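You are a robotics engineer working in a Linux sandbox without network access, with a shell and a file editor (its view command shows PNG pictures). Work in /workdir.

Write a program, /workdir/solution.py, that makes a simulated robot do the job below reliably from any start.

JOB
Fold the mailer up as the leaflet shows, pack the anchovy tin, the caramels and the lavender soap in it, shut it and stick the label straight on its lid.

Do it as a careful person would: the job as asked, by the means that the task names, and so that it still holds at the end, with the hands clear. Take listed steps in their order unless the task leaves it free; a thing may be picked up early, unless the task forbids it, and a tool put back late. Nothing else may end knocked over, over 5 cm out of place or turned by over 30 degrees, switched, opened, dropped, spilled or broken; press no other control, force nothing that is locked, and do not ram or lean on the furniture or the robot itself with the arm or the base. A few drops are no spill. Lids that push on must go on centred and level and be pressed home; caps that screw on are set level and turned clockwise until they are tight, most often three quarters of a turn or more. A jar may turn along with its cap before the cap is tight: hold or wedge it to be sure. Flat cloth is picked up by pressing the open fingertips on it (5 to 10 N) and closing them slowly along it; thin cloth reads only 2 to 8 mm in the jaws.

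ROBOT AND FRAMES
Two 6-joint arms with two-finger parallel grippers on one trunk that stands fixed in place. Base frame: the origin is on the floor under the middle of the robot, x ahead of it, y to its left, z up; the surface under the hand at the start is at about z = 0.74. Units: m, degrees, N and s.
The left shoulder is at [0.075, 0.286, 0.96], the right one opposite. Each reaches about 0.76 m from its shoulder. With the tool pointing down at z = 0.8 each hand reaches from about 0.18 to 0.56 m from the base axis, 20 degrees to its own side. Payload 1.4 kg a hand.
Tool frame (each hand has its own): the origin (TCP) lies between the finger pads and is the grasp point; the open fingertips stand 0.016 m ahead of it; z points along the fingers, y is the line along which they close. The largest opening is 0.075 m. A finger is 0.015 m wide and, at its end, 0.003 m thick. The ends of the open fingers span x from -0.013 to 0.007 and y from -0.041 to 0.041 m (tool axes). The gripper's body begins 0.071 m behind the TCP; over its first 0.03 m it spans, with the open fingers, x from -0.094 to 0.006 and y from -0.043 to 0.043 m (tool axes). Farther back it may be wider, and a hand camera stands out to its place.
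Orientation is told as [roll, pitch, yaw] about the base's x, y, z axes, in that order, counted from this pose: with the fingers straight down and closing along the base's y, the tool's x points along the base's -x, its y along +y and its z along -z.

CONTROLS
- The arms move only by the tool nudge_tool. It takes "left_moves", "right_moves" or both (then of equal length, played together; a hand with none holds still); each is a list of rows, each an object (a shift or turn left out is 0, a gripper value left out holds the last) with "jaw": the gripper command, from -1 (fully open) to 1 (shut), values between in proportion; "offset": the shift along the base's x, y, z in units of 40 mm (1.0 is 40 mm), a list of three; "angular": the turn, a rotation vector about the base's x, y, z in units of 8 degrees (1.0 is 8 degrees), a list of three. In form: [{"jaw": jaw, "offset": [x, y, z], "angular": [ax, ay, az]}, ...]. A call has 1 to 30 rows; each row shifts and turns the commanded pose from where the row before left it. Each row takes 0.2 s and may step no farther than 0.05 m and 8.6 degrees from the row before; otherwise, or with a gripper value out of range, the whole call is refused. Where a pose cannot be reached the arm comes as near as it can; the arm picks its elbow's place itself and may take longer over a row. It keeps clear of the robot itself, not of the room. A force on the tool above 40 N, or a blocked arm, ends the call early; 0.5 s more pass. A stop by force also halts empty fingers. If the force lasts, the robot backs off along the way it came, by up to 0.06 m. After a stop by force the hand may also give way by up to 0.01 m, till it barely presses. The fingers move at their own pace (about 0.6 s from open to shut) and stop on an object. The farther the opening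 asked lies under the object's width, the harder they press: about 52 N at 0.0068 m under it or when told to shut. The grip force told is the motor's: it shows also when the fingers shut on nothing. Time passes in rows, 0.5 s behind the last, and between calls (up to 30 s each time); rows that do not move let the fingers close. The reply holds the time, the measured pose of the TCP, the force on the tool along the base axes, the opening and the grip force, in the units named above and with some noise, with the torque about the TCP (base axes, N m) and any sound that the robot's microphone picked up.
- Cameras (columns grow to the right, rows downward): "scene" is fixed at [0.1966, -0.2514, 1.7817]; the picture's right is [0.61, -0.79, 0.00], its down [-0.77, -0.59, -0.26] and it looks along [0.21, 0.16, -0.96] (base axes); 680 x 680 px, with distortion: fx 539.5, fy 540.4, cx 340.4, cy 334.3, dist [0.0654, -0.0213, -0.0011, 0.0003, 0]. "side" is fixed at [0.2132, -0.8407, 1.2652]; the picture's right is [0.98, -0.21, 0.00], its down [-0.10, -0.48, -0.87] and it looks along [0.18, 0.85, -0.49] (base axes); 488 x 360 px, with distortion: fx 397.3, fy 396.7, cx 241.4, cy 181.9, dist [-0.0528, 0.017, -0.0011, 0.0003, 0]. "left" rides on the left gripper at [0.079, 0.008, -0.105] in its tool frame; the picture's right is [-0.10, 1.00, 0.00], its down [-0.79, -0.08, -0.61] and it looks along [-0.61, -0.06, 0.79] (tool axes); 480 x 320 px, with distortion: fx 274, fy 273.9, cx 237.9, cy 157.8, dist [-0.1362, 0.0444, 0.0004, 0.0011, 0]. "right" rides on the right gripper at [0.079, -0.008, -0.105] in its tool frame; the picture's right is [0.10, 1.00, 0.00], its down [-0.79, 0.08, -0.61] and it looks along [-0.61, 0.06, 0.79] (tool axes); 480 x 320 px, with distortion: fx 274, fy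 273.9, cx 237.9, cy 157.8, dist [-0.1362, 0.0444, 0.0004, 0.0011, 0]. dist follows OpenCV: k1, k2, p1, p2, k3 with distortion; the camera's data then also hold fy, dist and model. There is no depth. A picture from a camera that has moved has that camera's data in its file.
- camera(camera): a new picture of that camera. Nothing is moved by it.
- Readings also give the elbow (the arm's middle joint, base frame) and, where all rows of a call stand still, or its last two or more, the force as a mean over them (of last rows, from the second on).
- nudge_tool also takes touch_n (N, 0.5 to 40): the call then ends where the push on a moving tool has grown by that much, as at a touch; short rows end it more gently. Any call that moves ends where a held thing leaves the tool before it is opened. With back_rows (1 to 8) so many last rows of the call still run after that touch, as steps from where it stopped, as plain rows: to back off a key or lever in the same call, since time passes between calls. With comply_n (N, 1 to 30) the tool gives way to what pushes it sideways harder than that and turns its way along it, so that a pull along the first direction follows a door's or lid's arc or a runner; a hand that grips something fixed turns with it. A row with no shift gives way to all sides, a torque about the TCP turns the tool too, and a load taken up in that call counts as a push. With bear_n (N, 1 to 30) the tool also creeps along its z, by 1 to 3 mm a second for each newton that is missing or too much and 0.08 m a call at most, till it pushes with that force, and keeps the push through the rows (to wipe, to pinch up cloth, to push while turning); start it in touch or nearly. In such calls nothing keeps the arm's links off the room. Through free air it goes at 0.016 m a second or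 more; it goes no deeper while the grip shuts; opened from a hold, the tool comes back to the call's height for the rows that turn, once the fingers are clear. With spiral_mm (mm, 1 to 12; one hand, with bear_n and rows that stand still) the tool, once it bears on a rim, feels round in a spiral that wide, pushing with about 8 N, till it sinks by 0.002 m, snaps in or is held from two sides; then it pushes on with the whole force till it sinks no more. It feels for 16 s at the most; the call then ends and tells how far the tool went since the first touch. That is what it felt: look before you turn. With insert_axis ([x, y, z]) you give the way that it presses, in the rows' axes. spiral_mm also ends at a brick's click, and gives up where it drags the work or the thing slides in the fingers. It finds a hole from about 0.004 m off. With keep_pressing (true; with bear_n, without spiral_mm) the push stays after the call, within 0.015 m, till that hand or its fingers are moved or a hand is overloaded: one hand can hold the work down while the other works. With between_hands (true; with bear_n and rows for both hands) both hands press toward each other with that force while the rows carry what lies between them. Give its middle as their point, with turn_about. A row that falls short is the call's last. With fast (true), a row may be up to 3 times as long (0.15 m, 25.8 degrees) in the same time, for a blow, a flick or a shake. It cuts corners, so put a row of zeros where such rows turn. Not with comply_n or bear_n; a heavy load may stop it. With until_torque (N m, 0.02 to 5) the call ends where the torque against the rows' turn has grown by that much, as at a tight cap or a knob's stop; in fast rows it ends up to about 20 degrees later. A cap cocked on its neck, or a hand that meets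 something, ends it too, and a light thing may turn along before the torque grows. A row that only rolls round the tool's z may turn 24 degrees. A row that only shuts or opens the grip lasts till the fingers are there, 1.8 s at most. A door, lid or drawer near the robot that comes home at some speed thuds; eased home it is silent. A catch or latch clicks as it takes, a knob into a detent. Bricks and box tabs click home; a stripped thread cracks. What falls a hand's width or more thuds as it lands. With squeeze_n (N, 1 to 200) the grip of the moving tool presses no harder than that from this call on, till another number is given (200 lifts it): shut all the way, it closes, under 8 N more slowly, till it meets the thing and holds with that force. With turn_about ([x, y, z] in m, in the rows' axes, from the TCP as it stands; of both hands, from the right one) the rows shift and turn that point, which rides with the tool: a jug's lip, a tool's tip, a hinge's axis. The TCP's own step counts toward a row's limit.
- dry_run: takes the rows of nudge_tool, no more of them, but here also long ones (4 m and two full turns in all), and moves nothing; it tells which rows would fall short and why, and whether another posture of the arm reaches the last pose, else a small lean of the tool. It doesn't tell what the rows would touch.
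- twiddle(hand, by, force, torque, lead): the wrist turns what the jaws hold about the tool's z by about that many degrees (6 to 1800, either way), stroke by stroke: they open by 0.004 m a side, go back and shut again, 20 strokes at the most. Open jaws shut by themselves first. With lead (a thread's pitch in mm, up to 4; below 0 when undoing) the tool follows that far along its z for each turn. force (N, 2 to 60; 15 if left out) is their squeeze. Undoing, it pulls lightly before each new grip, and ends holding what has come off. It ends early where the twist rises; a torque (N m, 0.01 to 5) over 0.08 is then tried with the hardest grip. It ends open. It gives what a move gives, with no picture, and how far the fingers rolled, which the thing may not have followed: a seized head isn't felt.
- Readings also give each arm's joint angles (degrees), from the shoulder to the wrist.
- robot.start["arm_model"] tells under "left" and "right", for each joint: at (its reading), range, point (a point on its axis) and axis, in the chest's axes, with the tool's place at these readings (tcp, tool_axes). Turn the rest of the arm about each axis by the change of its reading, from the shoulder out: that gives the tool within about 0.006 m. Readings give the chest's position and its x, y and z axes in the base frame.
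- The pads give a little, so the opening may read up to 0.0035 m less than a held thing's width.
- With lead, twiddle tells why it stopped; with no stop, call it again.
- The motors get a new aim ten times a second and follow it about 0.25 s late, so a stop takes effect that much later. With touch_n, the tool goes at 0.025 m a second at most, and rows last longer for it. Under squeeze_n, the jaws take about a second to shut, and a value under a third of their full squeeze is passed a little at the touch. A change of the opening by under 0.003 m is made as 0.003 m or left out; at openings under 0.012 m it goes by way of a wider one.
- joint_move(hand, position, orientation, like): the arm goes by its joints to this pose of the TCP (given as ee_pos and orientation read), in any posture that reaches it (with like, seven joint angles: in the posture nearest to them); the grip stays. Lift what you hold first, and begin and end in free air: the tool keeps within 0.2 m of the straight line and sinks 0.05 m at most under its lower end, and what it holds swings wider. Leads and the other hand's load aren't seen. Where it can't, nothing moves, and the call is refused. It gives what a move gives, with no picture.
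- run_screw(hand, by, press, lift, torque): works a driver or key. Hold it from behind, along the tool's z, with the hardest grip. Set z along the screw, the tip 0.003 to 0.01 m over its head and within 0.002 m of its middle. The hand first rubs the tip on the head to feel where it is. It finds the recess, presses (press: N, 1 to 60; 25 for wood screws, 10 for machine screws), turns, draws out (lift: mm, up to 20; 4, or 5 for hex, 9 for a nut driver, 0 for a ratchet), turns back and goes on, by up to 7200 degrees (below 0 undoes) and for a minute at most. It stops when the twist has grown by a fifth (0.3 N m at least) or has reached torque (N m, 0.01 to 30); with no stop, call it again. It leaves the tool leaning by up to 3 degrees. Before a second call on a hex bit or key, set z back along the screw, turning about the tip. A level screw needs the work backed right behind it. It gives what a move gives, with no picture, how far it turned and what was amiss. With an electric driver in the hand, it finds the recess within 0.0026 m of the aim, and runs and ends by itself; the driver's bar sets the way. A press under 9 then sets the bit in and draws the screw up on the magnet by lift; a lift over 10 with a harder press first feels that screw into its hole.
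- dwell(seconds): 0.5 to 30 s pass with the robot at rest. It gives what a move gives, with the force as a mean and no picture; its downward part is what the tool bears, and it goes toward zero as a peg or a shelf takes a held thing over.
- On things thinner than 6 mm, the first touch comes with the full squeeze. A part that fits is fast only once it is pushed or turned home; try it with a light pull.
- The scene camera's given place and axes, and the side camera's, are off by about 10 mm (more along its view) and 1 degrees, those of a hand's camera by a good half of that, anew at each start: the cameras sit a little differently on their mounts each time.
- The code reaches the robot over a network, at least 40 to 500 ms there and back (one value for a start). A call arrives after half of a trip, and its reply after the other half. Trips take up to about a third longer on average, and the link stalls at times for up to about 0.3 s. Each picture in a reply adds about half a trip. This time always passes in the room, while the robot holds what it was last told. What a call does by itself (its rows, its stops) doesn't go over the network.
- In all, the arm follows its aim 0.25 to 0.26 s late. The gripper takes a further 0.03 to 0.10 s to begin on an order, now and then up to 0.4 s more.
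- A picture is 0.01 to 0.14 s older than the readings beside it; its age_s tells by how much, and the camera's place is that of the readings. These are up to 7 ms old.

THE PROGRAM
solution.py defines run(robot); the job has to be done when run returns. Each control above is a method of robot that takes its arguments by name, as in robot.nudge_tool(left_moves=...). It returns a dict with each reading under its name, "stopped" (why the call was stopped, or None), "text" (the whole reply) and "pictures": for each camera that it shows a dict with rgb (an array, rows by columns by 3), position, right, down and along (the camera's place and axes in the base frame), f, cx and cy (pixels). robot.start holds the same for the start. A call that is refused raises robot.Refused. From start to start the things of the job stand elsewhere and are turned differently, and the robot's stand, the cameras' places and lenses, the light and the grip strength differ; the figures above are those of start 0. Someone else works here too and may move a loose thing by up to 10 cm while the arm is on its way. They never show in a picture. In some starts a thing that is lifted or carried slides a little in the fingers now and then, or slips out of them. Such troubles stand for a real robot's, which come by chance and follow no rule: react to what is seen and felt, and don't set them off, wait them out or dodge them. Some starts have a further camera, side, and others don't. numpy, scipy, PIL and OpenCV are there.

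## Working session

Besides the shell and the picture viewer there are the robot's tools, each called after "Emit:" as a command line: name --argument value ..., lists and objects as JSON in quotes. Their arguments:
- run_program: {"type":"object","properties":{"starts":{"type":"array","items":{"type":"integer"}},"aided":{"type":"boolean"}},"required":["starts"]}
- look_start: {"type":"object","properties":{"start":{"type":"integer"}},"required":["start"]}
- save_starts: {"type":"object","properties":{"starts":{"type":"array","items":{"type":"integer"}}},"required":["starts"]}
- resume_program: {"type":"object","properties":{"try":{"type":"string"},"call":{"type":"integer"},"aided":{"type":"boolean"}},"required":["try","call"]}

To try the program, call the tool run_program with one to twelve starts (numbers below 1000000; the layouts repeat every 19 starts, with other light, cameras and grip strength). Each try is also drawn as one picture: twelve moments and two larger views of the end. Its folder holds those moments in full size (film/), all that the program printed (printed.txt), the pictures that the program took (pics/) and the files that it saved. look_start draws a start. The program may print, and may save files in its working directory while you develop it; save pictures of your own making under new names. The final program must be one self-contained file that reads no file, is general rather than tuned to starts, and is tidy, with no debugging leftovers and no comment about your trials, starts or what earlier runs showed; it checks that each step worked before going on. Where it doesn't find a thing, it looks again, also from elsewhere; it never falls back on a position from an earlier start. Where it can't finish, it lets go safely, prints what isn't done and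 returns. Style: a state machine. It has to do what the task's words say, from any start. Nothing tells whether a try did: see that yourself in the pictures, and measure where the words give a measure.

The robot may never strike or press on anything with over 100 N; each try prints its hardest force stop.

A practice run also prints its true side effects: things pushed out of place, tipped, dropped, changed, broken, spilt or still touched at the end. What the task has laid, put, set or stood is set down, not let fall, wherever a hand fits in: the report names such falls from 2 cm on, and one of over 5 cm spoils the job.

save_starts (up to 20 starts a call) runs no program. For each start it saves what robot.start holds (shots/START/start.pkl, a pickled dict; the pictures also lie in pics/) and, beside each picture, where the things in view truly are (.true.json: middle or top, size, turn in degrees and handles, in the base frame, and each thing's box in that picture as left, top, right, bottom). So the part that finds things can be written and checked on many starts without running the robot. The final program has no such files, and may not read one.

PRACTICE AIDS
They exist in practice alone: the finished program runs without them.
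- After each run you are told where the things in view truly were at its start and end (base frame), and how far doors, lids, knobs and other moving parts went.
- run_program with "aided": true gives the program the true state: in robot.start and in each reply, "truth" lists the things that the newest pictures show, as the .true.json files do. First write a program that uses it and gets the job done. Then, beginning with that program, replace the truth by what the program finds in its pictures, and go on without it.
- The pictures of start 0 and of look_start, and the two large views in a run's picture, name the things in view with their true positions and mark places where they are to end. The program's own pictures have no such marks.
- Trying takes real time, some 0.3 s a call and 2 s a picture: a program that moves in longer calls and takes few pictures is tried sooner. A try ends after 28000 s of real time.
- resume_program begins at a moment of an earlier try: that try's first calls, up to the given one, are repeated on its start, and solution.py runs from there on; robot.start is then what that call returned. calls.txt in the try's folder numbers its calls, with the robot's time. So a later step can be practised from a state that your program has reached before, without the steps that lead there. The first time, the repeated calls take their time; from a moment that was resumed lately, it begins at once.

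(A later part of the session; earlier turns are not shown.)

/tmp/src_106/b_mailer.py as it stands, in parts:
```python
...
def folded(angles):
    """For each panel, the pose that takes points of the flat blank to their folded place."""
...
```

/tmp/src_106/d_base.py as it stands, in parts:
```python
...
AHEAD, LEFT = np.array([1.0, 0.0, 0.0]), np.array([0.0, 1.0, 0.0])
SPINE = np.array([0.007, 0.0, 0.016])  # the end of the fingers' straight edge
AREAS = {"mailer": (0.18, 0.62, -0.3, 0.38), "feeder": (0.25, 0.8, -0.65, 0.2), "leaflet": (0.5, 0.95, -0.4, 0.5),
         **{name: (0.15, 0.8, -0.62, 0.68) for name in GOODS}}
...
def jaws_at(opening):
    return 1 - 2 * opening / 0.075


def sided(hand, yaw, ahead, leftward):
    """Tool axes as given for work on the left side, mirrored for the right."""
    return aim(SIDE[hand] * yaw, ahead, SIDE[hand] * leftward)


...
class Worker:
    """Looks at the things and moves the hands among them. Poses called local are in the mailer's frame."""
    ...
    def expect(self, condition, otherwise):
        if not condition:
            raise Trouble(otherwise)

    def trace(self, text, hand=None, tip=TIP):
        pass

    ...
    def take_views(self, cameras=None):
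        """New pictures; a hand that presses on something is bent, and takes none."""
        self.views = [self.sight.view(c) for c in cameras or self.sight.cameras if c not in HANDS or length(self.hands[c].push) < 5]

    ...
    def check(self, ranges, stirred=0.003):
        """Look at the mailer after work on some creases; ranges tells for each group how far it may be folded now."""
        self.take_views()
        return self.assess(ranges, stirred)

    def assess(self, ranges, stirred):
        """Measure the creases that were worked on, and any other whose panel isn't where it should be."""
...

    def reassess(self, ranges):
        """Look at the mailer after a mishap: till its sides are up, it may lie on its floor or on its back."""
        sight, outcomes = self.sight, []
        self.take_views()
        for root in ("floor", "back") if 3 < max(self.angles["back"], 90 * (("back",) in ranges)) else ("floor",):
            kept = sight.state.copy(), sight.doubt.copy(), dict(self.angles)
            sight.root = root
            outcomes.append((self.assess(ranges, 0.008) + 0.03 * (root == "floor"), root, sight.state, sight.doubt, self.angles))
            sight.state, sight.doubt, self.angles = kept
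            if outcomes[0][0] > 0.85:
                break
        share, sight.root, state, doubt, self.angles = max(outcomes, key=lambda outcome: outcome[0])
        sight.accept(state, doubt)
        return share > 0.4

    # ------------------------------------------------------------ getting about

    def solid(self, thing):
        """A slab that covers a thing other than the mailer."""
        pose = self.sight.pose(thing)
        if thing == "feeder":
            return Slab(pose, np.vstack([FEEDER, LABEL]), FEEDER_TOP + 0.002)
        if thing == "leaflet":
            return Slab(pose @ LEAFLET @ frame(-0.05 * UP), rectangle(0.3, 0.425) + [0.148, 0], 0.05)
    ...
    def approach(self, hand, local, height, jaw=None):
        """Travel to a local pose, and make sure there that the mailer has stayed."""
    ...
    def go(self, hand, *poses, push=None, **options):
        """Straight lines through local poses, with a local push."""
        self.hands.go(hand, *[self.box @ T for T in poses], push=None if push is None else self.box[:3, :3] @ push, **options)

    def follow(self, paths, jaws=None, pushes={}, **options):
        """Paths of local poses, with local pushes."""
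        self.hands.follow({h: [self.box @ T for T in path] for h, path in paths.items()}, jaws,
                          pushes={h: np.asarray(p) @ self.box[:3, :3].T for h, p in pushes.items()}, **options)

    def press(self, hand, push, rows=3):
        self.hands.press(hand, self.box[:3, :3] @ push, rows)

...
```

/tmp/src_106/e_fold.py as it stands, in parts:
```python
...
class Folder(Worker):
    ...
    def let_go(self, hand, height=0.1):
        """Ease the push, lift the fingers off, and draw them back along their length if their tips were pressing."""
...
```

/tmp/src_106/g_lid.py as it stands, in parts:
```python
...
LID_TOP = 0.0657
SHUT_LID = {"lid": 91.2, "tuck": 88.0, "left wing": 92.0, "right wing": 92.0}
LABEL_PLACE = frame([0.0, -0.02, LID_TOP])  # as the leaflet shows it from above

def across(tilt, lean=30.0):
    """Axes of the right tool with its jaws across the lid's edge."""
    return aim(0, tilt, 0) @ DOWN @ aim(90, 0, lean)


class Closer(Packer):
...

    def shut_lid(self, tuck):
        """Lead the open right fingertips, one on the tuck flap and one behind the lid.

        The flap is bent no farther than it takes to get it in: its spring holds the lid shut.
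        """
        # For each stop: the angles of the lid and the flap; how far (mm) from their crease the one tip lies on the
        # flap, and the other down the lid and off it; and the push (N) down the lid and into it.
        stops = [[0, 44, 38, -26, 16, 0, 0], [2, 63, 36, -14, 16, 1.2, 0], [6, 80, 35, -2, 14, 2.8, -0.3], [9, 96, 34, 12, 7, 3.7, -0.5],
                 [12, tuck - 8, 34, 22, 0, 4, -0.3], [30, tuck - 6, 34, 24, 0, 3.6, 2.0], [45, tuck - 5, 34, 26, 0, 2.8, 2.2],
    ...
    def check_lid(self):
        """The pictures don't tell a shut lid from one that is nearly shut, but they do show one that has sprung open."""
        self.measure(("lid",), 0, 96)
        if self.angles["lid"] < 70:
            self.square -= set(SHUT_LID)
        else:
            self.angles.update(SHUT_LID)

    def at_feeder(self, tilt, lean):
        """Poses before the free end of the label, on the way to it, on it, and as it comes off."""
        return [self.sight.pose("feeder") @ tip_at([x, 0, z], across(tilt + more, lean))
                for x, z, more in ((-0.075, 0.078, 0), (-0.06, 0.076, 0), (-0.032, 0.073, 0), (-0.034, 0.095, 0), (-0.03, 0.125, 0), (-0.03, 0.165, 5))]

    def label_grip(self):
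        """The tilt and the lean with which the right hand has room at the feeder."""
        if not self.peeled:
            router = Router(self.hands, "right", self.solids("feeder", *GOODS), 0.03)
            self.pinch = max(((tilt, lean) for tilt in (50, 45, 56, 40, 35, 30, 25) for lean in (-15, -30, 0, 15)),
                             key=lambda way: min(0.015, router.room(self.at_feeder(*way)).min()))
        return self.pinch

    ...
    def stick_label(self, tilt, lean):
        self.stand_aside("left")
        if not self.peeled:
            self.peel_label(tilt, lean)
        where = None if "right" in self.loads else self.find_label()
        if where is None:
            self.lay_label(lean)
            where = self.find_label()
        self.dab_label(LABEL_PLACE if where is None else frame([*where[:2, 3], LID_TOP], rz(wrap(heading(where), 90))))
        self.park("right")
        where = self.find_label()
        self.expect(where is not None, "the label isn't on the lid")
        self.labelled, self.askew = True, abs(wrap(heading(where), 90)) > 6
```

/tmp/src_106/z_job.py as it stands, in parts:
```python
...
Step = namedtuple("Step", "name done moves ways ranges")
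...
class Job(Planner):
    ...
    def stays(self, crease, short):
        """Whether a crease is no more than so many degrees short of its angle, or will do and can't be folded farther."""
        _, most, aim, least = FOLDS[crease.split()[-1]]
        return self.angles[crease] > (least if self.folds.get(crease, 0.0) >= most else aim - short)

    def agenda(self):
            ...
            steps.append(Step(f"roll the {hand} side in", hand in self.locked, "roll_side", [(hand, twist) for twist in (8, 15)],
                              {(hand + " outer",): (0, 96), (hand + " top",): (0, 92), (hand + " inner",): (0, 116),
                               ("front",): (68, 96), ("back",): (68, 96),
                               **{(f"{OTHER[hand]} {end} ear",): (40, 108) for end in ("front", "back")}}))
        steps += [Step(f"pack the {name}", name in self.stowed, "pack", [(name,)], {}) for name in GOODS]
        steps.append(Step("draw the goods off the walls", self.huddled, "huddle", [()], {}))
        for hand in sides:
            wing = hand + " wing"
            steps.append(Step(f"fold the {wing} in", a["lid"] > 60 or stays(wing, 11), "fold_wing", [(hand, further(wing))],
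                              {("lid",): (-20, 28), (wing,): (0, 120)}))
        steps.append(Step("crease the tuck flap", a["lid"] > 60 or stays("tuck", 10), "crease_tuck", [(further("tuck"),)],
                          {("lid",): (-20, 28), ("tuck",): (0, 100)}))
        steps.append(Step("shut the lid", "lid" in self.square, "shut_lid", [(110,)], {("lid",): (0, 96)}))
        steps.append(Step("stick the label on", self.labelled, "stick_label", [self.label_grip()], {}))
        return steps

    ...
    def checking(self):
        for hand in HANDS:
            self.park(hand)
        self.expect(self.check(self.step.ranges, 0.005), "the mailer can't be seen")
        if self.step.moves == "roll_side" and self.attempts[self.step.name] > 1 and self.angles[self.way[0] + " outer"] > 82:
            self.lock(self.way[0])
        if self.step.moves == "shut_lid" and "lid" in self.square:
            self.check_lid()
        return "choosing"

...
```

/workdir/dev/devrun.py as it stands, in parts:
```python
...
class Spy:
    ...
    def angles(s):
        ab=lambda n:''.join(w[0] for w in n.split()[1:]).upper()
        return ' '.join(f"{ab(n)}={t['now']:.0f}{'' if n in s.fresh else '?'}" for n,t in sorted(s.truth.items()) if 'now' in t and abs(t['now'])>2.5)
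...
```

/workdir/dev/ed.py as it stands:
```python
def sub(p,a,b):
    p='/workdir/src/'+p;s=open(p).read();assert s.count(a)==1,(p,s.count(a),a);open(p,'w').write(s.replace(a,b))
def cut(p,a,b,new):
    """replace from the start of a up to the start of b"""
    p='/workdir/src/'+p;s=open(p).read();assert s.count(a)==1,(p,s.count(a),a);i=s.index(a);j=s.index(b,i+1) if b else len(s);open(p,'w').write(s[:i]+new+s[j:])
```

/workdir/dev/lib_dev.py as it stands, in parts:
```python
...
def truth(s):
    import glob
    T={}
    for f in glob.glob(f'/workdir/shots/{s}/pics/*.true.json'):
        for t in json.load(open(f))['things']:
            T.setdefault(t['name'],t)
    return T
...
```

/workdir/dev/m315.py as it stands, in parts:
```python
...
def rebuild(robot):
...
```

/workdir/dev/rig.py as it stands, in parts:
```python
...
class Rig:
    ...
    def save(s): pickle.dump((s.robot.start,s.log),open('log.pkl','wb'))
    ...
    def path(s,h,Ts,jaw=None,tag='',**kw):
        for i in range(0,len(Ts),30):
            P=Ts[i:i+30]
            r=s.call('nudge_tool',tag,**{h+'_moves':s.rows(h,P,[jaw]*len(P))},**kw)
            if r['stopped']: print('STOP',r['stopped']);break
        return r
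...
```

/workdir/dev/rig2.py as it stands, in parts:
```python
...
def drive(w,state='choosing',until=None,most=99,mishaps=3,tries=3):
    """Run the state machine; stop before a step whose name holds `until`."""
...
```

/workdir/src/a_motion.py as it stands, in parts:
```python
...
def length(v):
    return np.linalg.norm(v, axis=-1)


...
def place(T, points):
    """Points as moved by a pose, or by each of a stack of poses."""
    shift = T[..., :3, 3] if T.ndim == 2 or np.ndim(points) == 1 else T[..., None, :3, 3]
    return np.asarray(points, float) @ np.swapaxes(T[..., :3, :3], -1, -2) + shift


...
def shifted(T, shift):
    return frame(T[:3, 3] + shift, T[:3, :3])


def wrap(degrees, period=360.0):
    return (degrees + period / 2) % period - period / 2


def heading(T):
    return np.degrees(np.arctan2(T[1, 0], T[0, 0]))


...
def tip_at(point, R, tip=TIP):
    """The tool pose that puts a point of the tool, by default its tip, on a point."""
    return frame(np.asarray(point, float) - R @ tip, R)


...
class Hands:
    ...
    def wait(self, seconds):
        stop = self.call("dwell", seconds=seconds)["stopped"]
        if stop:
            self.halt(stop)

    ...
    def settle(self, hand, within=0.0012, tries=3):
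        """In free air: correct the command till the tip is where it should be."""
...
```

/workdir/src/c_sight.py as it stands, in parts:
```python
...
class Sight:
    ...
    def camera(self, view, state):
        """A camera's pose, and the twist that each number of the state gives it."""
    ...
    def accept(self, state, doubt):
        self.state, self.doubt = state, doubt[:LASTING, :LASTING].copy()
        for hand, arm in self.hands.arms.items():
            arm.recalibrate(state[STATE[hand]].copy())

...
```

```bash
cd /workdir; grep -v -E "locate|room" $(ls -d runs/11*_start315 | tail -1)/trace.txt | cut -c1-200 | tail -70
```

```text
  [1081] SEE mailer  403 9 y-12.3 err 7 -0 0.7 F=90 B=90 L=34(34) T=62(62) LFE=90 LBE=90 LW=93(92) LO=90(90) LT=90(93) LI=90(86) RFE=90 RBE=90 RW=91(91) RO=90(90) RT=90(93) RI=90(86) 0.3s
  [1081] scan lid 34 36 9
  [1081] scan tuck 62 60 2
  [1081] SEE mailer  403 8 y-12.3 err 7 -1 0.7 0.3s
  [1081] station for 2 steps
  [1081] == shut the lid (110,)
1666 s: shut the lid
  [1086] SEE mailer  402 8 y-12.4 err 6 -1 0.6 0.2s
  [1090] forked [np.float64(34.25858232633643), 63, 36, -14, 16] 0.049 r [-21.8  11.1 165.7] miss [1.6 3.9 2.8] felt [ 0.8  0.3 -0.6]
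   TRUE 34.5 70.0
  [1092] forked [np.float64(34.25858232633643), 80, 35, -2, 14] 0.049 r [-15.   12.2 156.4] miss [-0.9  2.8  1.5] felt [ 1.6  0.3 -1.9]
   TRUE 36.1 81.9
  [1094] forked [np.float64(34.25858232633643), 96, 34, 12, 7] 0.0432 r [ -4.7  12.3 146. ] miss [-7.4  2.7  0.2] felt [ 0.9  0.  -1.7]
   TRUE 40.5 81.8
  [1096] forked [np.float64(34.25858232633643), 102, 34, 22, 0] 0.0403 r [ -2.3  12.5 137.4] miss [-8.7  2.5  1.4] felt [ 0.7 -0.1 -1.6]
   TRUE 42.5 82.6
  [1098] forked [np.float64(34.25858232633643), 104, 34, 24, 0] 0.0374 r [-12.5  11.4 128.9] miss [2.5 3.6 8.7] felt [ 0.1 -0.5 -1.5]
   TRUE 49.9 71.6
  [1100] forked [45, 105, 34, 26, 0] 0.0374 r [-24.3   6.7 113.6] miss [2.8 8.3 8.9] felt [ 0.5  0.6 -1.8]
  [1104] search mailer 0.67
  [1104] SEE mailer  425 4 y-13.1 err 6 0 -0.1 L=59(60) T=105(66) 2.0s
  [1104] scan lid 59 62 11
  [1104] scan tuck 105 70 21
  [1104] SEE mailer  424 5 y-13.1 err 5 1 -0.1 L=61(60) T=66(66) 0.2s
   EST 61.0 66.1 [('scene', (0, 0.0)), ('side', (17, np.float64(0.6470588235294118))), ('left', (15, np.float64(0.6))), ('right', (17, np.float64(1.0)))]
   TRUE 60.0 66.1
  [1105] forked [56, 110, 34, 27, 0] 0.0374 r [-39.3   9.2 101.3] miss [10.1  5.8  4.1] felt [ 3.7  1.9 -4.4]
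  [1109] search mailer 0.85
  [1109] SEE mailer  435 5 y-14.4 err 5 1 0.6 L=60(65) T=110(76) 1.9s
  [1109] scan lid 60 66 23
  [1109] scan tuck 110 74 56
  [1109] SEE mailer  435 4 y-14.5 err 5 0 0.5 L=66(65) T=77(76) 0.2s
   EST 65.7 77.1 [('scene', (0, 0.0)), ('side', (11, np.float64(0.5454545454545454))), ('left', (10, np.float64(0.5))), ('right', (17, np.float64(1.0)))]
   TRUE 64.6 76.4
  [1110] forked [69, 110, 33, 27, 0] 0.0374 r [-42.6  10.   75.2] miss [6.5 5.  9.8] felt [ 1.6  0.  -1.4]
  [1114] search mailer 1.03
  [1114] SEE mailer  449 4 y-15.6 err 5 1 0.4 L=78(78) T=110(73) 1.5s
  [1114] scan lid 78 78 2
  [1114] scan tuck 110 74 53
  [1114] SEE mailer  448 4 y-15.7 err 4 1 0.3 T=74(73) 0.2s
   EST 78.8 73.9 [('scene', (1, np.float64(1.0))), ('side', (10, np.float64(0.6))), ('left', (6, np.float64(0.16666666666666666))), ('right', (17, np.float64(1.0)))]
   TRUE 77.5 73.4
  [1115] forked [73, 75, 27, 26, 0] 0.0435 r [-44.8  11.6  80.5] miss [-0.9  3.4  3.4] felt [-0.9 -0.  -1.9]
   TRUE 77.3 61.5
  [1117] forked [81, 25, 22, 25, 0] 0.0467 r [-48.2  11.5  74.9] miss [-4.3  3.5  4. ] felt [-1.8 -0.6 -0.3]
   TRUE 84.2 60.7
  [1119] forked [91, -8, 22, 24, 0] 0.0464 r [-49.7  10.7  71.3] miss [-4.7  4.3 -5.7] felt [-0.3  1.8 -7.8]
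   TRUE 86.6 46.8
  [1121] pressed 7 r [-50.   10.7  71.2] miss [-4.5  4.3 -5.7] felt [-0.3  2.1 -8.4]
  [1133] search mailer 1.15
  [1133] SEE mailer  468 2 y-18.3 err 5 -1 0.7 L=91(54) T=88(49) 1.7s
  [1133] search mailer 1.16
  [1133] SEE mailer  468 2 y-18.4 err 5 -1 0.6 L=91(54) T=88(49) 1.8s
  [1133] scan lid 91 56 33
--- snapshot at call 1133
END arranging 1133 122s 04:07 BW=91? FW=91 LFE=90 LIW=86 LLW=92 LOW=90 LWT=93 L=54? RIW=86 RLW=91 ROW=90 RWT=93 TF=49 | 463 3 741 y-19 t0
cpu 16s mem 182MB
```

```bash
cd /workdir; python - <<'E'
from PIL import Image, ImageDraw
import numpy as np
a=Image.open('runs/106_start315/pics/1089_scene.png').convert('RGB');b=Image.open('runs/107_start315/pics/1137_scene.png').convert('RGB')
c=Image.open('runs/106_start315/pics/1090_side.png').convert('RGB');d=Image.open('runs/107_start315/pics/1138_side.png').convert('RGB')
e=Image.open('runs/106_start315/pics/1096_left.png').convert('RGB');f=Image.open('runs/107_start315/pics/1139_left.png').convert('RGB')
W=Image.new('RGB',(1400,500))
for i,(p,q,box) in enumerate(((c,d,(205,140,317,220)),(e,f,(20,60,244,220)))):
    p,q=[np.array(x.crop(box).resize((700,500),Image.LANCZOS).convert('L')) for x in (p,q)]
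    W.paste(Image.fromarray(np.dstack([p,q,q])),(i*700,0))
W.save('/tmp/m.png')
E
grep -n "def hold_side" -A12 src/e_fold.py; sed -n 28,46p src/e_fold.py
```

```text
56:    def hold_side(self, hand, twist=8.0, x=-0.004):
57-        """Hold the mailer down by a side: on the flat strip, or on the top once it is rolled."""
58-        if hand not in self.locked:
59-            return self.hold(hand, -0.008, SIDE[hand] * 0.142, sided(hand, 30, 4, -33), 22)
60-        self.approach(hand, shifted(self.on_side(hand, x, twist), 0.013 * UP), 0.10, SHUT)
61-        self.hands[hand].contact, self.holder = FLANK, hand
62-        self.go(hand, self.on_side(hand, x, twist), step=0.004, push=-2 * UP)
63-        self.bear_down(hand, 20, 7)
64-
65-    def let_go(self, hand, height=0.1):
66-        """Ease the push, lift the fingers off, and draw them back along their length if their tips were pressing."""
67-        arm = self.hands[hand]
68-        self.press(hand, -2 * UP, 4)
    def hold(self, hand, x, y, R, force=20.0, height=0.1, raised=0.0):
        """Press the mailer down with the shut fingers, at a spot that may be raised by so much till then."""
        self.approach(hand, tip_at([x, y, 0.015 + raised], R), height, SHUT)
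        self.holder = hand
        self.go(hand, tip_at([x, y, CARD], R), step=0.005, push=-3 * UP)
        self.bear_down(hand, force)

    def hold_flat(self, hand, x, y, force=20.0):
        """Lay the fingers' slanting edge on the blank and press with all its length, so that the mailer can't turn."""
        arm, R = self.hands[hand], sided(hand, 90, 5, -37)
        self.approach(hand, tip_at([x, y, 0.015], R), 0.1, SHUT)
        arm.contact, self.holder = HEEL, hand
        self.go(hand, tip_at([x, y, CARD], R), step=0.005, push=-3 * UP)
        for _ in range(2):
            self.press(hand, -0.6 * force * UP)
            self.hands.seat(hand)
        self.bear_down(hand, force)

    def bear_down(self, hand, force, rows=3):
```

View /tmp/m.png

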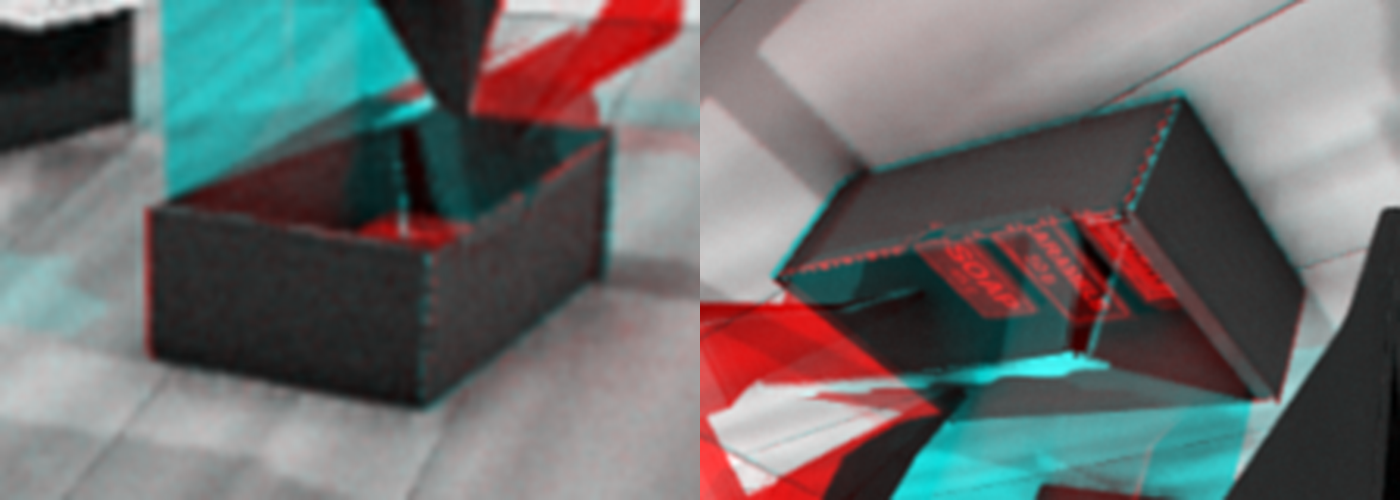

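```bash
cd /workdir; sed -n 1,23p src/e_fold.py; sed -n 46,56p src/e_fold.py; grep -n "^def aim" -A6 src/a_motion.py;  grep -n "^def tip_at" -A4 src/a_motion.py; grep -n "^TIP\|^DOWN" src/a_motion.py; sed -n 112,140p src/h_plan.py; sed -n '/def arrange/,$p' src/h_plan.py
```

```text
# ---------------------------------------------------------------- folding

def pad(R, facing, opening=0.075):
    """The inner corner of that fingertip whose pad faces the given way."""
    return SPINE - np.array([0, opening / 2, 0]) * np.sign(R[:, 1] @ facing)


def behind_edge(T, edge, R, tip, depth):
    """The tool pose in which a finger lies against an edge of the panel T and reaches behind it."""
    along = R[:, 2] - max(0.0, R[:, 2] @ T[:3, 2]) * T[:3, 2]
    return tip_at(place(T, edge) + depth * unit(along), R, tip)


FLANK = np.array([-0.016, 0, 0.004])  # a point on the fingers' slanting edge
HEEL = np.array([-0.041, 0, -0.014])  # the middle of that edge
PALM = np.array([0.005, 0, -0.071])  # the edge of the gripper's body, between the fingers


class Folder(Worker):
    """The moves that fold the mailer up. The hand that is named works; the other holds."""

    def bear_down(self, hand, force, rows=3):
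        """Press down with a force, or with less where the joints' friction brings its reading near the robot's limit."""
        self.press(hand, -0.7 * force * UP, rows)
        self.press(hand, -min(force, 0.7 * force + 31 - length(self.hands[hand].force)) * UP)

    @staticmethod
    def on_side(hand, x, twist, lean=43):
        """The pose in which the shut fingers lie on top of a finished side."""
        return tip_at([x, SIDE[hand] * 0.092, 0.067], rz(-SIDE[hand] * twist) @ sided(hand, 90, 0, -lean), FLANK)

    def hold_side(self, hand, twist=8.0, x=-0.004):
105:def aim(yaw=0.0, ahead=0.0, leftward=0.0):
106-    """Tool axes: fingers down, turned by yaw, then swung so that they point ahead and to the left."""
107-    return turn(np.radians([leftward, -ahead, 0])) @ rz(yaw) @ DOWN
108-
109-
110-def tip_at(point, R, tip=TIP):
111-    """The tool pose that puts a point of the tool, by default its tip, on a point."""
110:def tip_at(point, R, tip=TIP):
111-    """The tool pose that puts a point of the tool, by default its tip, on a point."""
112-    return frame(np.asarray(point, float) - R @ tip, R)
113-
114-
101:DOWN = np.diag([-1.0, 1.0, -1.0])
102:TIP = np.array([0.001, 0.0, 0.016])
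        rooms += [stations[:, :3, 3] @ normal - offset - 0.03 for normal, offset in self.edges]
        for hand, stops in rehearsal.stops.items():
            arm, (poses, points, pushes, openings) = self.hands[hand], map(np.array, zip(*stops))
            q, points, pushes = arm.posture(shifts[:, None] @ poses), place(shifts, points), pushes @ np.swapaxes(shifts[:, :3, :3], 1, 2)
            _, origins, axes = arm.chain(q)
            led = q - arm.errors[:6] + (np.cross(axes, points[..., None, :] - origins) * pushes[..., None, :]).sum(-1) / STIFFNESS
            balls, ordered[hand] = balls_at(arm, q, openings, COARSE), balls_at(arm, led, openings, COARSE)
            rooms += [np.minimum(arm.slack(q) + 0.004, (arm.room(led) + 4) * 0.003).min(1),
                      (np.minimum(off_robot(arm, ordered[hand]) + 0.004, off_robot(arm, balls) - 0.008) - radii).min((1, 2))]
            rooms += [np.where(pushes[..., 2] < -25, 0.178 - 0.3 * length((points - arm.points[0])[..., :2]), 1).min(1)]
            rooms += [(slab.distance(balls) - radii).min((1, 2)) for slab in self.solids(*GOODS)]
            rooms += [np.where(pushes[..., 2] < -0.9, points @ normal - offset + 0.01, 1).min(1) for normal, offset in self.edges]
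        for pose in rehearsal.aside:
            balls = balls_at(self.hands["right"], self.hands["right"].posture(pose), 0.03, COARSE)
            rooms += [between(place(shifts, rehearsal.card), np.zeros(len(rehearsal.card)), balls, radii) - 0.012]
        if rehearsal.pairs:
            near, (left, right) = COARSE[:, 0] < 2, (ordered[h][:, list(stops)] for h, stops in zip(HANDS, zip(*rehearsal.pairs)))
            rooms += [between(one[:, :, near], radii[near], other, radii).min(1) + 0.002 for one, other in ((left, right), (right, left))]
        return np.min(rooms, 0)

    def best_station(self, steps):
        """Where to do the next steps, and which of them: a lack of room is weighed against sliding the mailer once more."""
        def lacks(stations, count):
            rooms = np.array([np.max([self.margins(way, stations) for way in ways], 0) for ways in rehearsals[:count]])
            return (np.maximum(AMPLE - rooms, 0) / 0.014) ** 2 + 0.5 * apart(stations, on_table(0.38, 0, 0))

        rehearsals = list(self.rehearsals(steps))
        places = [(x, y, yaw) for x in np.arange(0.3, 0.49, 0.02) for y in np.arange(-0.09, 0.25, 0.03) for yaw in range(-24, 49, 8)]
        stations = np.array([self.box] + [on_table(*p) for p in places])
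    def arrange(self, steps, enough):
        """Make room for the first of the steps, unless it has enough. Gives the way to do it that has the most, and its room."""
        def busy():
            return np.vstack([self.low_points(max(ways, key=lambda way: min(AMPLE, self.margins(way, station[None])[0])), station)
                              for ways in self.rehearsals(covered) if ways[0].pairs])

        def rooms():
            return np.minimum([self.margins(way, self.box[None])[0] for way in ways], AMPLE)

        ways, station, covered = next(self.rehearsals(steps)), self.box, steps
        self.trace(f"rooms {rooms() * 1e3}")
        if rooms().max() < enough:
            station, covered = self.best_station(steps)
        if apart(station, self.box) > 0.001:
            if self.hands.carrying:
                self.put_back(GOODS[self.carried]["hand"])
            path = self.way_to(station)
            self.trace(f"to {station[:2, 3] * 1e3} {heading(station):.0f} in {len(path)}")
            self.clear(place(path, thinned(self.outline())).reshape(-1, 3), busy)
            for _ in range(len(path) // 2 + 2):
                path = path[apart(path[:-1], self.box).argmin():]
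                self.slide(np.array_split(path[1:], (len(path) + 4) // 6)[0])
                if apart(station, self.box) < (0.012 if rooms().max() > LEAST + 0.004 else 0.004):
                    break
            for hand in HANDS:
                self.park(hand)
            self.trace(f"rooms {rooms() * 1e3}")
        best = rooms().argmax()
        if ways[best].pairs:
            self.clear(self.low_points(ways[best], self.box), busy)
        return steps[0].ways[best], rooms()[best]
```

```bash
cd /workdir/dev; grep -E "locate" ../runs/110_start315/trace.txt | tail -22 | tr '\n' ';'; cat > /tmp/e1.py <<'E'
from ed import *
cut('g_lid.py','    def shut_lid(self, tuck):','    def at_feeder(','''    def flap_is_in(self):
        x, _, z = place(folded(self.angles)["tuck"], [0.2928, 0, CARD / 2])
        return x > -0.061 and z < 0.057

    def back_up(self):
        """Set the left fingers behind the mailer, so that it can't slide away."""
        pose = tip_at([0.0635, 0.015, 0.045], rz(-22) @ sided("left", 90, 0, -43))
        self.approach("left", shifted(pose, 0.015 * AHEAD), 0.1, SHUT)
        self.go("left", pose, step=0.004, rest=1, free=True)

    def shut_lid(self):
        """Lead the open right fingertips, one on the tuck flap and one behind the lid.

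        The flap is bent no farther than it takes to get it in: its spring holds the lid shut.
        """
        # For each stop: the angles of the lid and the flap; how far (mm) from their crease the one tip lies on the
        # flap, and the other down the lid and off it; and the push (N) down the lid and into it.
        bending = np.array([[0, 44, 38, -26, 16, 0, 0], [2, 63, 36, -14, 16, 1.2, 0], [6, 80, 35, -2, 14, 2.8, -0.3],
                            [9, 96, 34, 12, 7, 3.7, -0.5], [12, 102, 34, 22, 0, 4, -0.3], [30, 104, 34, 24, 0, 3.6, 2.0]])
        poised, entered = np.array([[48, TUCKED, 34, 27, 0, 2.7, 2.0], [69, TUCKED, 33, 27, 0, 2, 2.2]])
        pressing = [[73, 75, 27, 26, 0, 0.5, 3], [81, 25, 22, 25, 0, 0, 3.5], [91, -8, 22, 24, 0, 0, 7]]

        def station(stop):
            panels = folded({**self.angles, "lid": stop[0], "tuck": stop[1]})
            lead = place(panels["tuck"], [0.2368 + stop[2] / 1000, 0.015, 0])
            trail = place(panels["lid"], [0.2368 - stop[3] / 1000, 0.015, -stop[4] / 1000])
            R = across(np.degrees(np.arctan2(trail[2] - lead[2], trail[0] - lead[0])))
            return tip_at((lead + trail) / 2, R), jaws_at(length(lead - trail)), panels["lid"][:3, :3] @ [-stop[5], 0, stop[6]]

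        def lead_through(*stops):
            for stop in stops:
                poses, jaws, pushes = zip(*[station(k) for k in np.linspace(passed[-1], stop, 5)[1:]])
                self.angles.update(lid=stop[0], tuck=np.clip(stop[1], 90, TUCKED))
                self.follow({"right": poses}, {"right": jaws}, {"right": pushes}, squeeze_n=20)
                passed.append(np.array(stop))
                self.trace(f"forked {np.round(stop[:5])} {self.hands['right'].opening}", "right")

        bending[:, 0] = np.maximum(bending[:, 0], self.angles["lid"] * (self.angles["lid"] > 15))
        passed = [[60, *pressing[1][1:5], 0, 0] if self.flap_is_in() else bending[0]]
        if bending[0, 0] and not self.flap_is_in():
            self.back_up()
        first, jaw, _ = station(passed[0])
        self.approach("right", first, 0.205, jaw)
        self.hands.settle("right")
        if self.flap_is_in():
            del pressing[0]
        else:
            lead_through(*bending[1:], poised)
            for _ in range(8):
                self.check({("lid",): (36, 84), ("tuck",): (60, 136)})
                self.trace(f"flap {self.angles['lid']:.0f} {self.angles['tuck']:.0f} {self.flap_is_in()}")
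                if self.flap_is_in():
                    break
                lack = TUCKED - self.angles["tuck"]
                if passed[-1][0] == entered[0] or lack > 3 and poised[1] < 140:
                    poised[1] = entered[1] = min(poised[1] + np.clip(lack, 5, 12), 140)
                    lead_through(poised)
                else:
                    lead_through(entered)
            self.expect(self.flap_is_in(), "the tuck flap doesn't go in")
        lead_through(*pressing)
        for force in (7, 13, 19):
            self.press("right", -force * UP, 4)
            proud = self.hands["right"].tip[2] - place(self.hands["right"].goal, TIP)[2]
            self.trace(f"pressed {force}", "right")
            if proud < 0.004:
                self.hands.wait(15)
                self.square |= set(SHUT_LID)
                self.angles.update(SHUT_LID)
                break
        self.let_go("right", 0.05)

''')
sub('g_lid.py','''SHUT_LID = {"lid": 91.2, "tuck": 88.0, "left wing": 92.0, "right wing": 92.0}
''','''TUCKED = 110.0  # the angle at which the flap passes inside the front wall
''')
sub('g_lid.py','True, abs(wrap(heading(where), 90)) > 6','True, bool(abs(wrap(heading(where), 90)) > 6)')
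sub('d_base.py','''AREAS = {''','''SHUT_LID = {"lid": 91.2, "tuck": 88.0, "left wing": 92.0, "right wing": 92.0}
AREAS = {''')
cut('d_base.py','    def reassess(self, ranges):','    # ------------------------------------------------------------ getting about','''    def reassess(self, ranges):
        """Look at the mailer afresh: till its sides are up, it may lie on its floor or on its back; a lid may spring open."""
        sight, cases, outcomes = self.sight, [("floor", dict(self.angles), self.square)], []
        if "lid" in self.square:
            cases.append(("floor", {**self.angles, "lid": 54.0, "tuck": 58.0}, self.square - set(SHUT_LID)))
        elif 3 < max(self.angles["back"], 90 * (("back",) in ranges)):
            cases.append(("back", dict(self.angles), self.square))
        self.take_views()
        for sight.root, self.angles, self.square in cases:
            kept = sight.state.copy(), sight.doubt.copy()
            share = self.assess(ranges, 0.008) + 0.03 * (not outcomes)
            self.trace(f"case {sight.root} {self.angles['lid']:.0f} {share:.2f}")
            outcomes.append((share, sight.root, sight.state, sight.doubt, self.angles, self.square))
            sight.state, sight.doubt = kept
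            if outcomes[0][0] > 0.85:
                break
        share, sight.root, state, doubt, self.angles, self.square = max(outcomes, key=lambda outcome: outcome[0])
        sight.accept(state, doubt)
        return share > 0.4

''')
sub('z_job.py','''        steps.append(Step("shut the lid", "lid" in self.square, "shut_lid", [(110,)], {("lid",): (0, 96)}))
        steps.append(Step("stick the label on", self.labelled, "stick_label", [self.label_grip()], {}))''',
'''        ajar = {("lid",): (0, 76), ("tuck",): (20, 120)}
        steps.append(Step("shut the lid", "lid" in self.square, "shut_lid", [()], ajar))
        steps.append(Step("stick the label on", self.labelled, "stick_label", [self.label_grip()], ajar))''')
sub('z_job.py','a["lid"] > 60 or stays(wing, 11)','a["lid"] > 35 or stays(wing, 11)')
sub('z_job.py','a["lid"] > 60 or stays("tuck", 10)','a["lid"] > 35 or stays("tuck", 10)')
sub('z_job.py','''        self.expect(self.check(self.step.ranges, 0.005), "the mailer can't be seen")
''','''        seen = self.reassess(self.step.ranges) if "lid" in self.square else self.check(self.step.ranges, 0.005)
        self.expect(seen, "the mailer can't be seen")
''')
sub('z_job.py','''        if self.step.moves == "shut_lid" and "lid" in self.square:
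            self.check_lid()
''','')
E
PYTHONPATH=. python /tmp/e1.py; cd ..; cat > solution.py <<'E'
import sys; sys.path.insert(0,'/workdir/dev')
from m315 import *
def run(robot):
    w,spy=rebuild(robot)
    t0=Worker.trace
    def tr(self,text,hand=None,tip=TIP):
        t0(self,text,hand,tip)
        if text.startswith('forked') and self is w:
            spy.camera(camera='side')
            print('   TRUE',spy.truth['mailer lid']['now'],spy.truth['mailer tuck flap']['now'],spy.box())
    Worker.trace=tr
    try: drive(w,'choosing',most=2,until='label')
    finally: sys.stdout=sys.__stdout__
E
sed -i 's/a\["lid"\] > 35 or/a["lid"] > 30 or/' src/z_job.py
```

```text
  [1081] locate mailer 449 0.91;  [1081] locate mailer 449 0.91;  [1086] locate mailer 209 0.95;  [1104] locate mailer 236 0.19;  [1104] locate mailer 231 0.79;  [1104] locate mailer 252 0.90;  [1109] locate mailer 211 0.24;  [1109] locate mailer 254 0.70;  [1109] locate mailer 240 0.93;  [1114] locate mailer 246 0.27;  [1114] locate mailer 265 0.73;  [1114] locate mailer 239 0.92;  [1133] locate mailer 344 0.62;  [1133] locate mailer 344 0.62;  [1133] locate mailer 344 0.62;  [1133] locate mailer 328 0.65;
```

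Emit:
resume_program --try "106_start315" --call 1073 --aided true

```text
start 315: the program ran to its end; ended at 1940 s after 255 calls; force stops 0; side effects: none; picture: runs/111_start315/film.png
truly, at the start (base frame, m): mailer middle [0.373, 0.103, 0.741], turned -38.0 degrees; anchovy tin middle [0.471, 0.585, 0.749], turned -140.0 degrees; mailer inside top [0.376, 0.106, 0.743], turned -38.0 degrees; caramels middle [0.285, 0.364, 0.749], turned 105.0 degrees; lavender soap middle [0.427, -0.344, 0.749], turned -38.0 degrees; label middle [0.627, -0.211, 0.815], turned -119.0 degrees; mailer left back ear middle [0.332, 0.248, 0.741], turned to 0.0 degrees (shut 90.0, open 0.0); mailer left outer wall middle [0.27, 0.183, 0.741], turned to -0.0 degrees (shut 90.0, open 0.0); mailer left wall top middle [0.243, 0.204, 0.741], turned to 0.0 degrees (shut 90.0, open 0.0); mailer left inner wall middle [0.216, 0.225, 0.741], turned to 0.0 degrees (shut 90.0, open 0.0); mailer left lid wing middle [0.396, 0.313, 0.741], turned to 0.0 degrees (shut 90.0, open 0.0); mailer back wall middle [0.429, 0.175, 0.741], turned to -0.0 degrees (shut 90.0, open 0.0); mailer left front ear middle [0.223, 0.107, 0.741], turned to -0.0 degrees (shut 90.0, open 0.0); mailer lid middle [0.483, 0.245, 0.741], turned to -0.0 degrees (shut 90.0, open 0.0); mailer front wall middle [0.318, 0.032, 0.741], turned to 0.0 degrees (shut 90.0, open 0.0); mailer tuck flap middle [0.535, 0.313, 0.741], turned to -0.0 degrees (shut 90.0, open 0.0)
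truly, at the end (base frame, m): mailer middle [0.393, 0.003, 0.741], turned -95.0 degrees; anchovy tin middle [0.398, 0.061, 0.752], turned 173.0 degrees; mailer inside top [0.397, 0.003, 0.743], turned -95.0 degrees; caramels middle [0.398, -0.003, 0.752], turned -4.0 degrees; lavender soap middle [0.395, -0.058, 0.752], turned -4.0 degrees; label middle [0.627, -0.211, 0.815], turned -119.0 degrees; mailer right lid wing middle [0.383, -0.083, 0.818], turned to 91.2 degrees (shut 90.0, open 0.0); mailer left lid wing middle [0.396, 0.089, 0.818], turned to 91.7 degrees (shut 90.0, open 0.0); mailer right wall top middle [0.385, -0.092, 0.804], turned to 92.6 degrees (shut 90.0, open 0.0); mailer left wall top middle [0.4, 0.098, 0.804], turned to 93.2 degrees (shut 90.0, open 0.0); mailer right outer wall middle [0.385, -0.095, 0.773], turned to 89.6 degrees (shut 90.0, open 0.0); mailer left outer wall middle [0.401, 0.101, 0.773], turned to 89.6 degrees (shut 90.0, open 0.0); mailer right inner wall middle [0.386, -0.088, 0.773], turned to 86.7 degrees (shut 90.0, open 0.0); mailer left inner wall middle [0.4, 0.094, 0.773], turned to 86.2 degrees (shut 90.0, open 0.0); mailer tuck flap middle [0.329, 0.008, 0.862], turned to 48.9 degrees (shut 90.0, open 0.0); mailer lid middle [0.403, 0.002, 0.837], turned to 54.8 degrees (shut 90.0, open 0.0)
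truly, parts that move: mailer left back ear turns from 90 (shut) to 0 (open) degrees: 0 at the start, 0 to 89.5 on the way, 89.5 at the end; mailer left outer wall turns from 90 (shut) to 0 (open) degrees: -0 at the start, -0 to 89.6 on the way, 89.6 at the end; mailer left wall top turns from 90 (shut) to 0 (open) degrees: 0 at the start, 0 to 93.3 on the way, 93.2 at the end; mailer left inner wall turns from 90 (shut) to 0 (open) degrees: 0 at the start, 0 to 86.2 on the way, 86.2 at the end; mailer left lid wing turns from 90 (shut) to 0 (open) degrees: 0 at the start, 0 to 91.9 on the way, 91.7 at the end; mailer back wall turns from 90 (shut) to 0 (open) degrees: -0 at the start, -0 to 91.2 on the way, 91.1 at the end; mailer left front ear turns from 90 (shut) to 0 (open) degrees: -0 at the start, -0 to -0 on the way, -0 at the end; mailer lid turns from 90 (shut) to 0 (open) degrees: -0 at the start, -0 to 87.3 on the way, 54.8 at the end
```

```bash
cd /workdir; grep -v -E "scan|search" $(ls -d runs/11*_start315 | tail -1)/trace.txt | cut -c1-170 | tail -90
```

```text
  [1260] locate mailer 135 0.91
  [1260] SEE mailer  402 0 y-3.5 err 5 1 -0.5 L=65(63) T=86(84) 0.2s
  [1260] flap 65 86 False
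  [1261] forked [ 48. 122.  34.  27.   0.] 0.0313 r [-38.    8.7  99.9] miss [18.7  6.3 16.3] felt [ 3.2 -0.  -0.8]
   TRUE 66.2 90.9 399 -1 741 y-3 t0
  [1266] locate mailer 126 0.72
  [1266] SEE mailer  405 -0 y-3.5 err 5 -0 0.5 L=48(66) T=106(91) 0.1s
  [1266] locate mailer 125 0.92
  [1266] SEE mailer  405 -0 y-3.6 err 5 -0 0.4 L=67(66) T=94(91) 0.1s
  [1266] flap 67 94 False
   [1267] STOPPED stopped in row 4 (right hand): the held thing left the tool; the commanded pose is now the measured one
  [1268] forked [ 48. 134.  34.  27.   0.] 0.0264 r [-39.   11.6  92. ] miss [23.2  3.4 23.7] felt [ 1.9 -2.3  2.9]
   TRUE 71.1 91.4 405 1 741 y-4 t0
  [1273] locate mailer 163 0.67
  [1273] locate mailer 159 0.74
  [1273] SEE mailer  410 2 y-3.7 err 4 2 0.3 L=48(71) T=108(92) 1.7s
  [1273] locate mailer 129 0.95
  [1273] SEE mailer  411 2 y-3.8 err 5 2 0.2 L=72(71) T=96(92) 0.2s
  [1273] flap 72 96 False
   [1274] STOPPED stopped in row 4 (right hand): the held thing left the tool; the commanded pose is now the measured one
  [1275] forked [ 48. 140.  34.  27.   0.] 0.0238 r [-41.3  10.5  86.3] miss [27.3  4.5 29.5] felt [ 4. -1.  1.]
   TRUE 74.8 88.9 411 1 741 y-4 t0
  [1280] locate mailer 145 0.63
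  [1280] locate mailer 147 0.64
  [1280] SEE mailer  416 2 y-3.8 err 5 1 -0.8 L=49(75) T=107(89) 1.9s
  [1280] locate mailer 122 0.91
  [1280] SEE mailer  416 2 y-3.7 err 5 1 -0.7 L=76(75) T=93(89) 0.2s
  [1280] flap 76 93 False
  [1281] forked [ 69. 140.  33.  27.   0.] 0.0241 r [-44.   22.4  73.6] miss [16.3 -7.4 13.1] felt [ 6.5  0.1 -2.6]
   TRUE 79.7 83.1 422 5 742 y-5 t0
  [1286] locate mailer 179 0.68
  [1286] locate mailer 175 0.70
  [1286] SEE mailer  428 6 y-4.7 err 6 1 0.3 L=81(80) T=110(83) 1.6s
  [1286] locate mailer 154 0.85
  [1286] SEE mailer  428 6 y-4.8 err 6 1 0.2 L=83(80) T=85(83) 0.2s
  [1286] flap 83 85 False
  [1287] forked [ 48. 140.  34.  27.   0.] 0.0235 r [-27.8  22.4 104.1] miss [13.8 -7.4 11.7] felt [ 1.5 -2.5 -0.7]
   TRUE 69.4 61.5 422 5 742 y-5 t0
  [1292] locate mailer 124 0.22
  [1292] locate mailer 166 0.55
  [1292] SEE mailer  412 5 y-3.5 err 6 1 0.5 L=49(68) T=107(61) 1.7s
  [1292] locate mailer 179 0.80
  [1292] SEE mailer  412 5 y-3.6 err 6 1 0.4 L=70(68) T=59(61) 0.2s
  [1292] flap 70 59 False
  [1293] forked [ 69. 140.  33.  27.   0.] 0.0232 r [-26.4   5.5  82. ] miss [-1.3  9.5  4.7] felt [ 1.2  1.7 -1.9]
   TRUE 86.0 54.8 393 1 741 y-4 t0
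  [1298] locate mailer 173 0.40
  [1298] locate mailer 180 0.58
  [1298] SEE mailer  398 2 y-4.5 err 5 1 -0.5 L=71(86) T=110(55) 1.5s
  [1298] locate mailer 159 0.92
  [1298] SEE mailer  398 2 y-4.4 err 5 1 -0.4 L=88(86) T=54(55) 0.2s
  [1298] flap 88 54 False
  [1299] forked [ 48. 140.  34.  27.   0.] 0.0235 r [ -9.5   9.5 112.4] miss [-4.5  5.5  3.5] felt [-0.9  0.3 -3.1]
   TRUE 68.2 54.8 393 1 741 y-4 t0
  [1304] locate mailer 153 0.63
  [1304] locate mailer 155 0.63
  [1304] SEE mailer  397 2 y-4.5 err 5 1 -0.5 L=48(69) T=110(55) 1.8s
  [1304] locate mailer 169 0.88
  [1304] SEE mailer  397 2 y-4.5 err 5 1 -0.5 L=71(69) T=54(55) 0.2s
  [1304] flap 71 54 False
  [1305] forked [ 69. 140.  33.  27.   0.] 0.0232 r [-24.2   7.7  83.1] miss [-3.6  7.3  3.6] felt [-0.4  0.9 -1.1]
   TRUE 86.0 53.7 394 3 741 y-4 t0
  [1307] forked [73 75 27 26  0] 0.0438 r [-46.    8.7  75.5] miss [0.3 6.3 8.4] felt [-1.7 -0.4  0.2]
   TRUE 82.0 54.2 393 3 741 y-5 t0
  [1309] forked [81 25 22 25  0] 0.047 r [-51.    6.9  70.6] miss [-1.5  8.1  8.3] felt [-1.7 -0.1  0.5]
   TRUE 86.0 54.1 393 3 741 y-5 t0
  [1311] forked [91 -8 22 24  0] 0.0467 r [-50.5   6.6  70.5] miss [-4.   8.4 -4.9] felt [ 0.1  3.2 -9.3]
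   TRUE 86.6 47.3 393 3 741 y-5 t0
  [1313] pressed 7 r [-50.7   6.7  70.3] miss [-3.7  8.3 -4.8] felt [ 0.1  3.3 -9.5]
  [1314] pressed 13 r [-50.2   5.9  69.6] miss [-4.2  9.1 -4.1] felt [  0.1   3.6 -15.6]
  [1315] pressed 19 r [-49.8   4.6  67.5] miss [-4.7 10.4 -1.9] felt [ -0.1   3.5 -20.7]
  [1321] room l 88
  [1323] room r 88
  [1328] locate mailer 397 0.66
  [1328] locate mailer 397 0.66
  [1328] SEE mailer  399 3 y-4.2 err 6 0 0.8 L=91(55) T=88(49) 1.9s
  [1328] locate mailer 397 0.66
  [1328] locate mailer 397 0.66
  [1328] SEE mailer  399 3 y-4.2 err 6 0 0.8 L=91(55) T=88(49) 1.8s
  [1328] case floor 91 0.69
  [1328] locate mailer 436 0.86
  [1328] SEE mailer  399 3 y-4.2 err 6 0 0.8 L=55(55) T=49(49) 0.4s
  [1328] locate mailer 437 0.86
  [1328] SEE mailer  399 3 y-4.2 err 6 0 0.8 0.3s
  [1328] locate mailer 434 0.86
  [1328] SEE mailer  399 3 y-4.2 err 6 0 0.8 0.3s
  [1328] case floor 55 0.86
--- snapshot at call 1328
END arranging 1328 588s 04:21 BW=91? FW=91? LBE=90? LIW=86 LLW=92 LOW=90 LWT=93 L=55 RIW=87 RLW=91 ROW=90 RWT=93 TF=49 | 393 3 741 y-5 t0
cpu 43s mem 192MB
```

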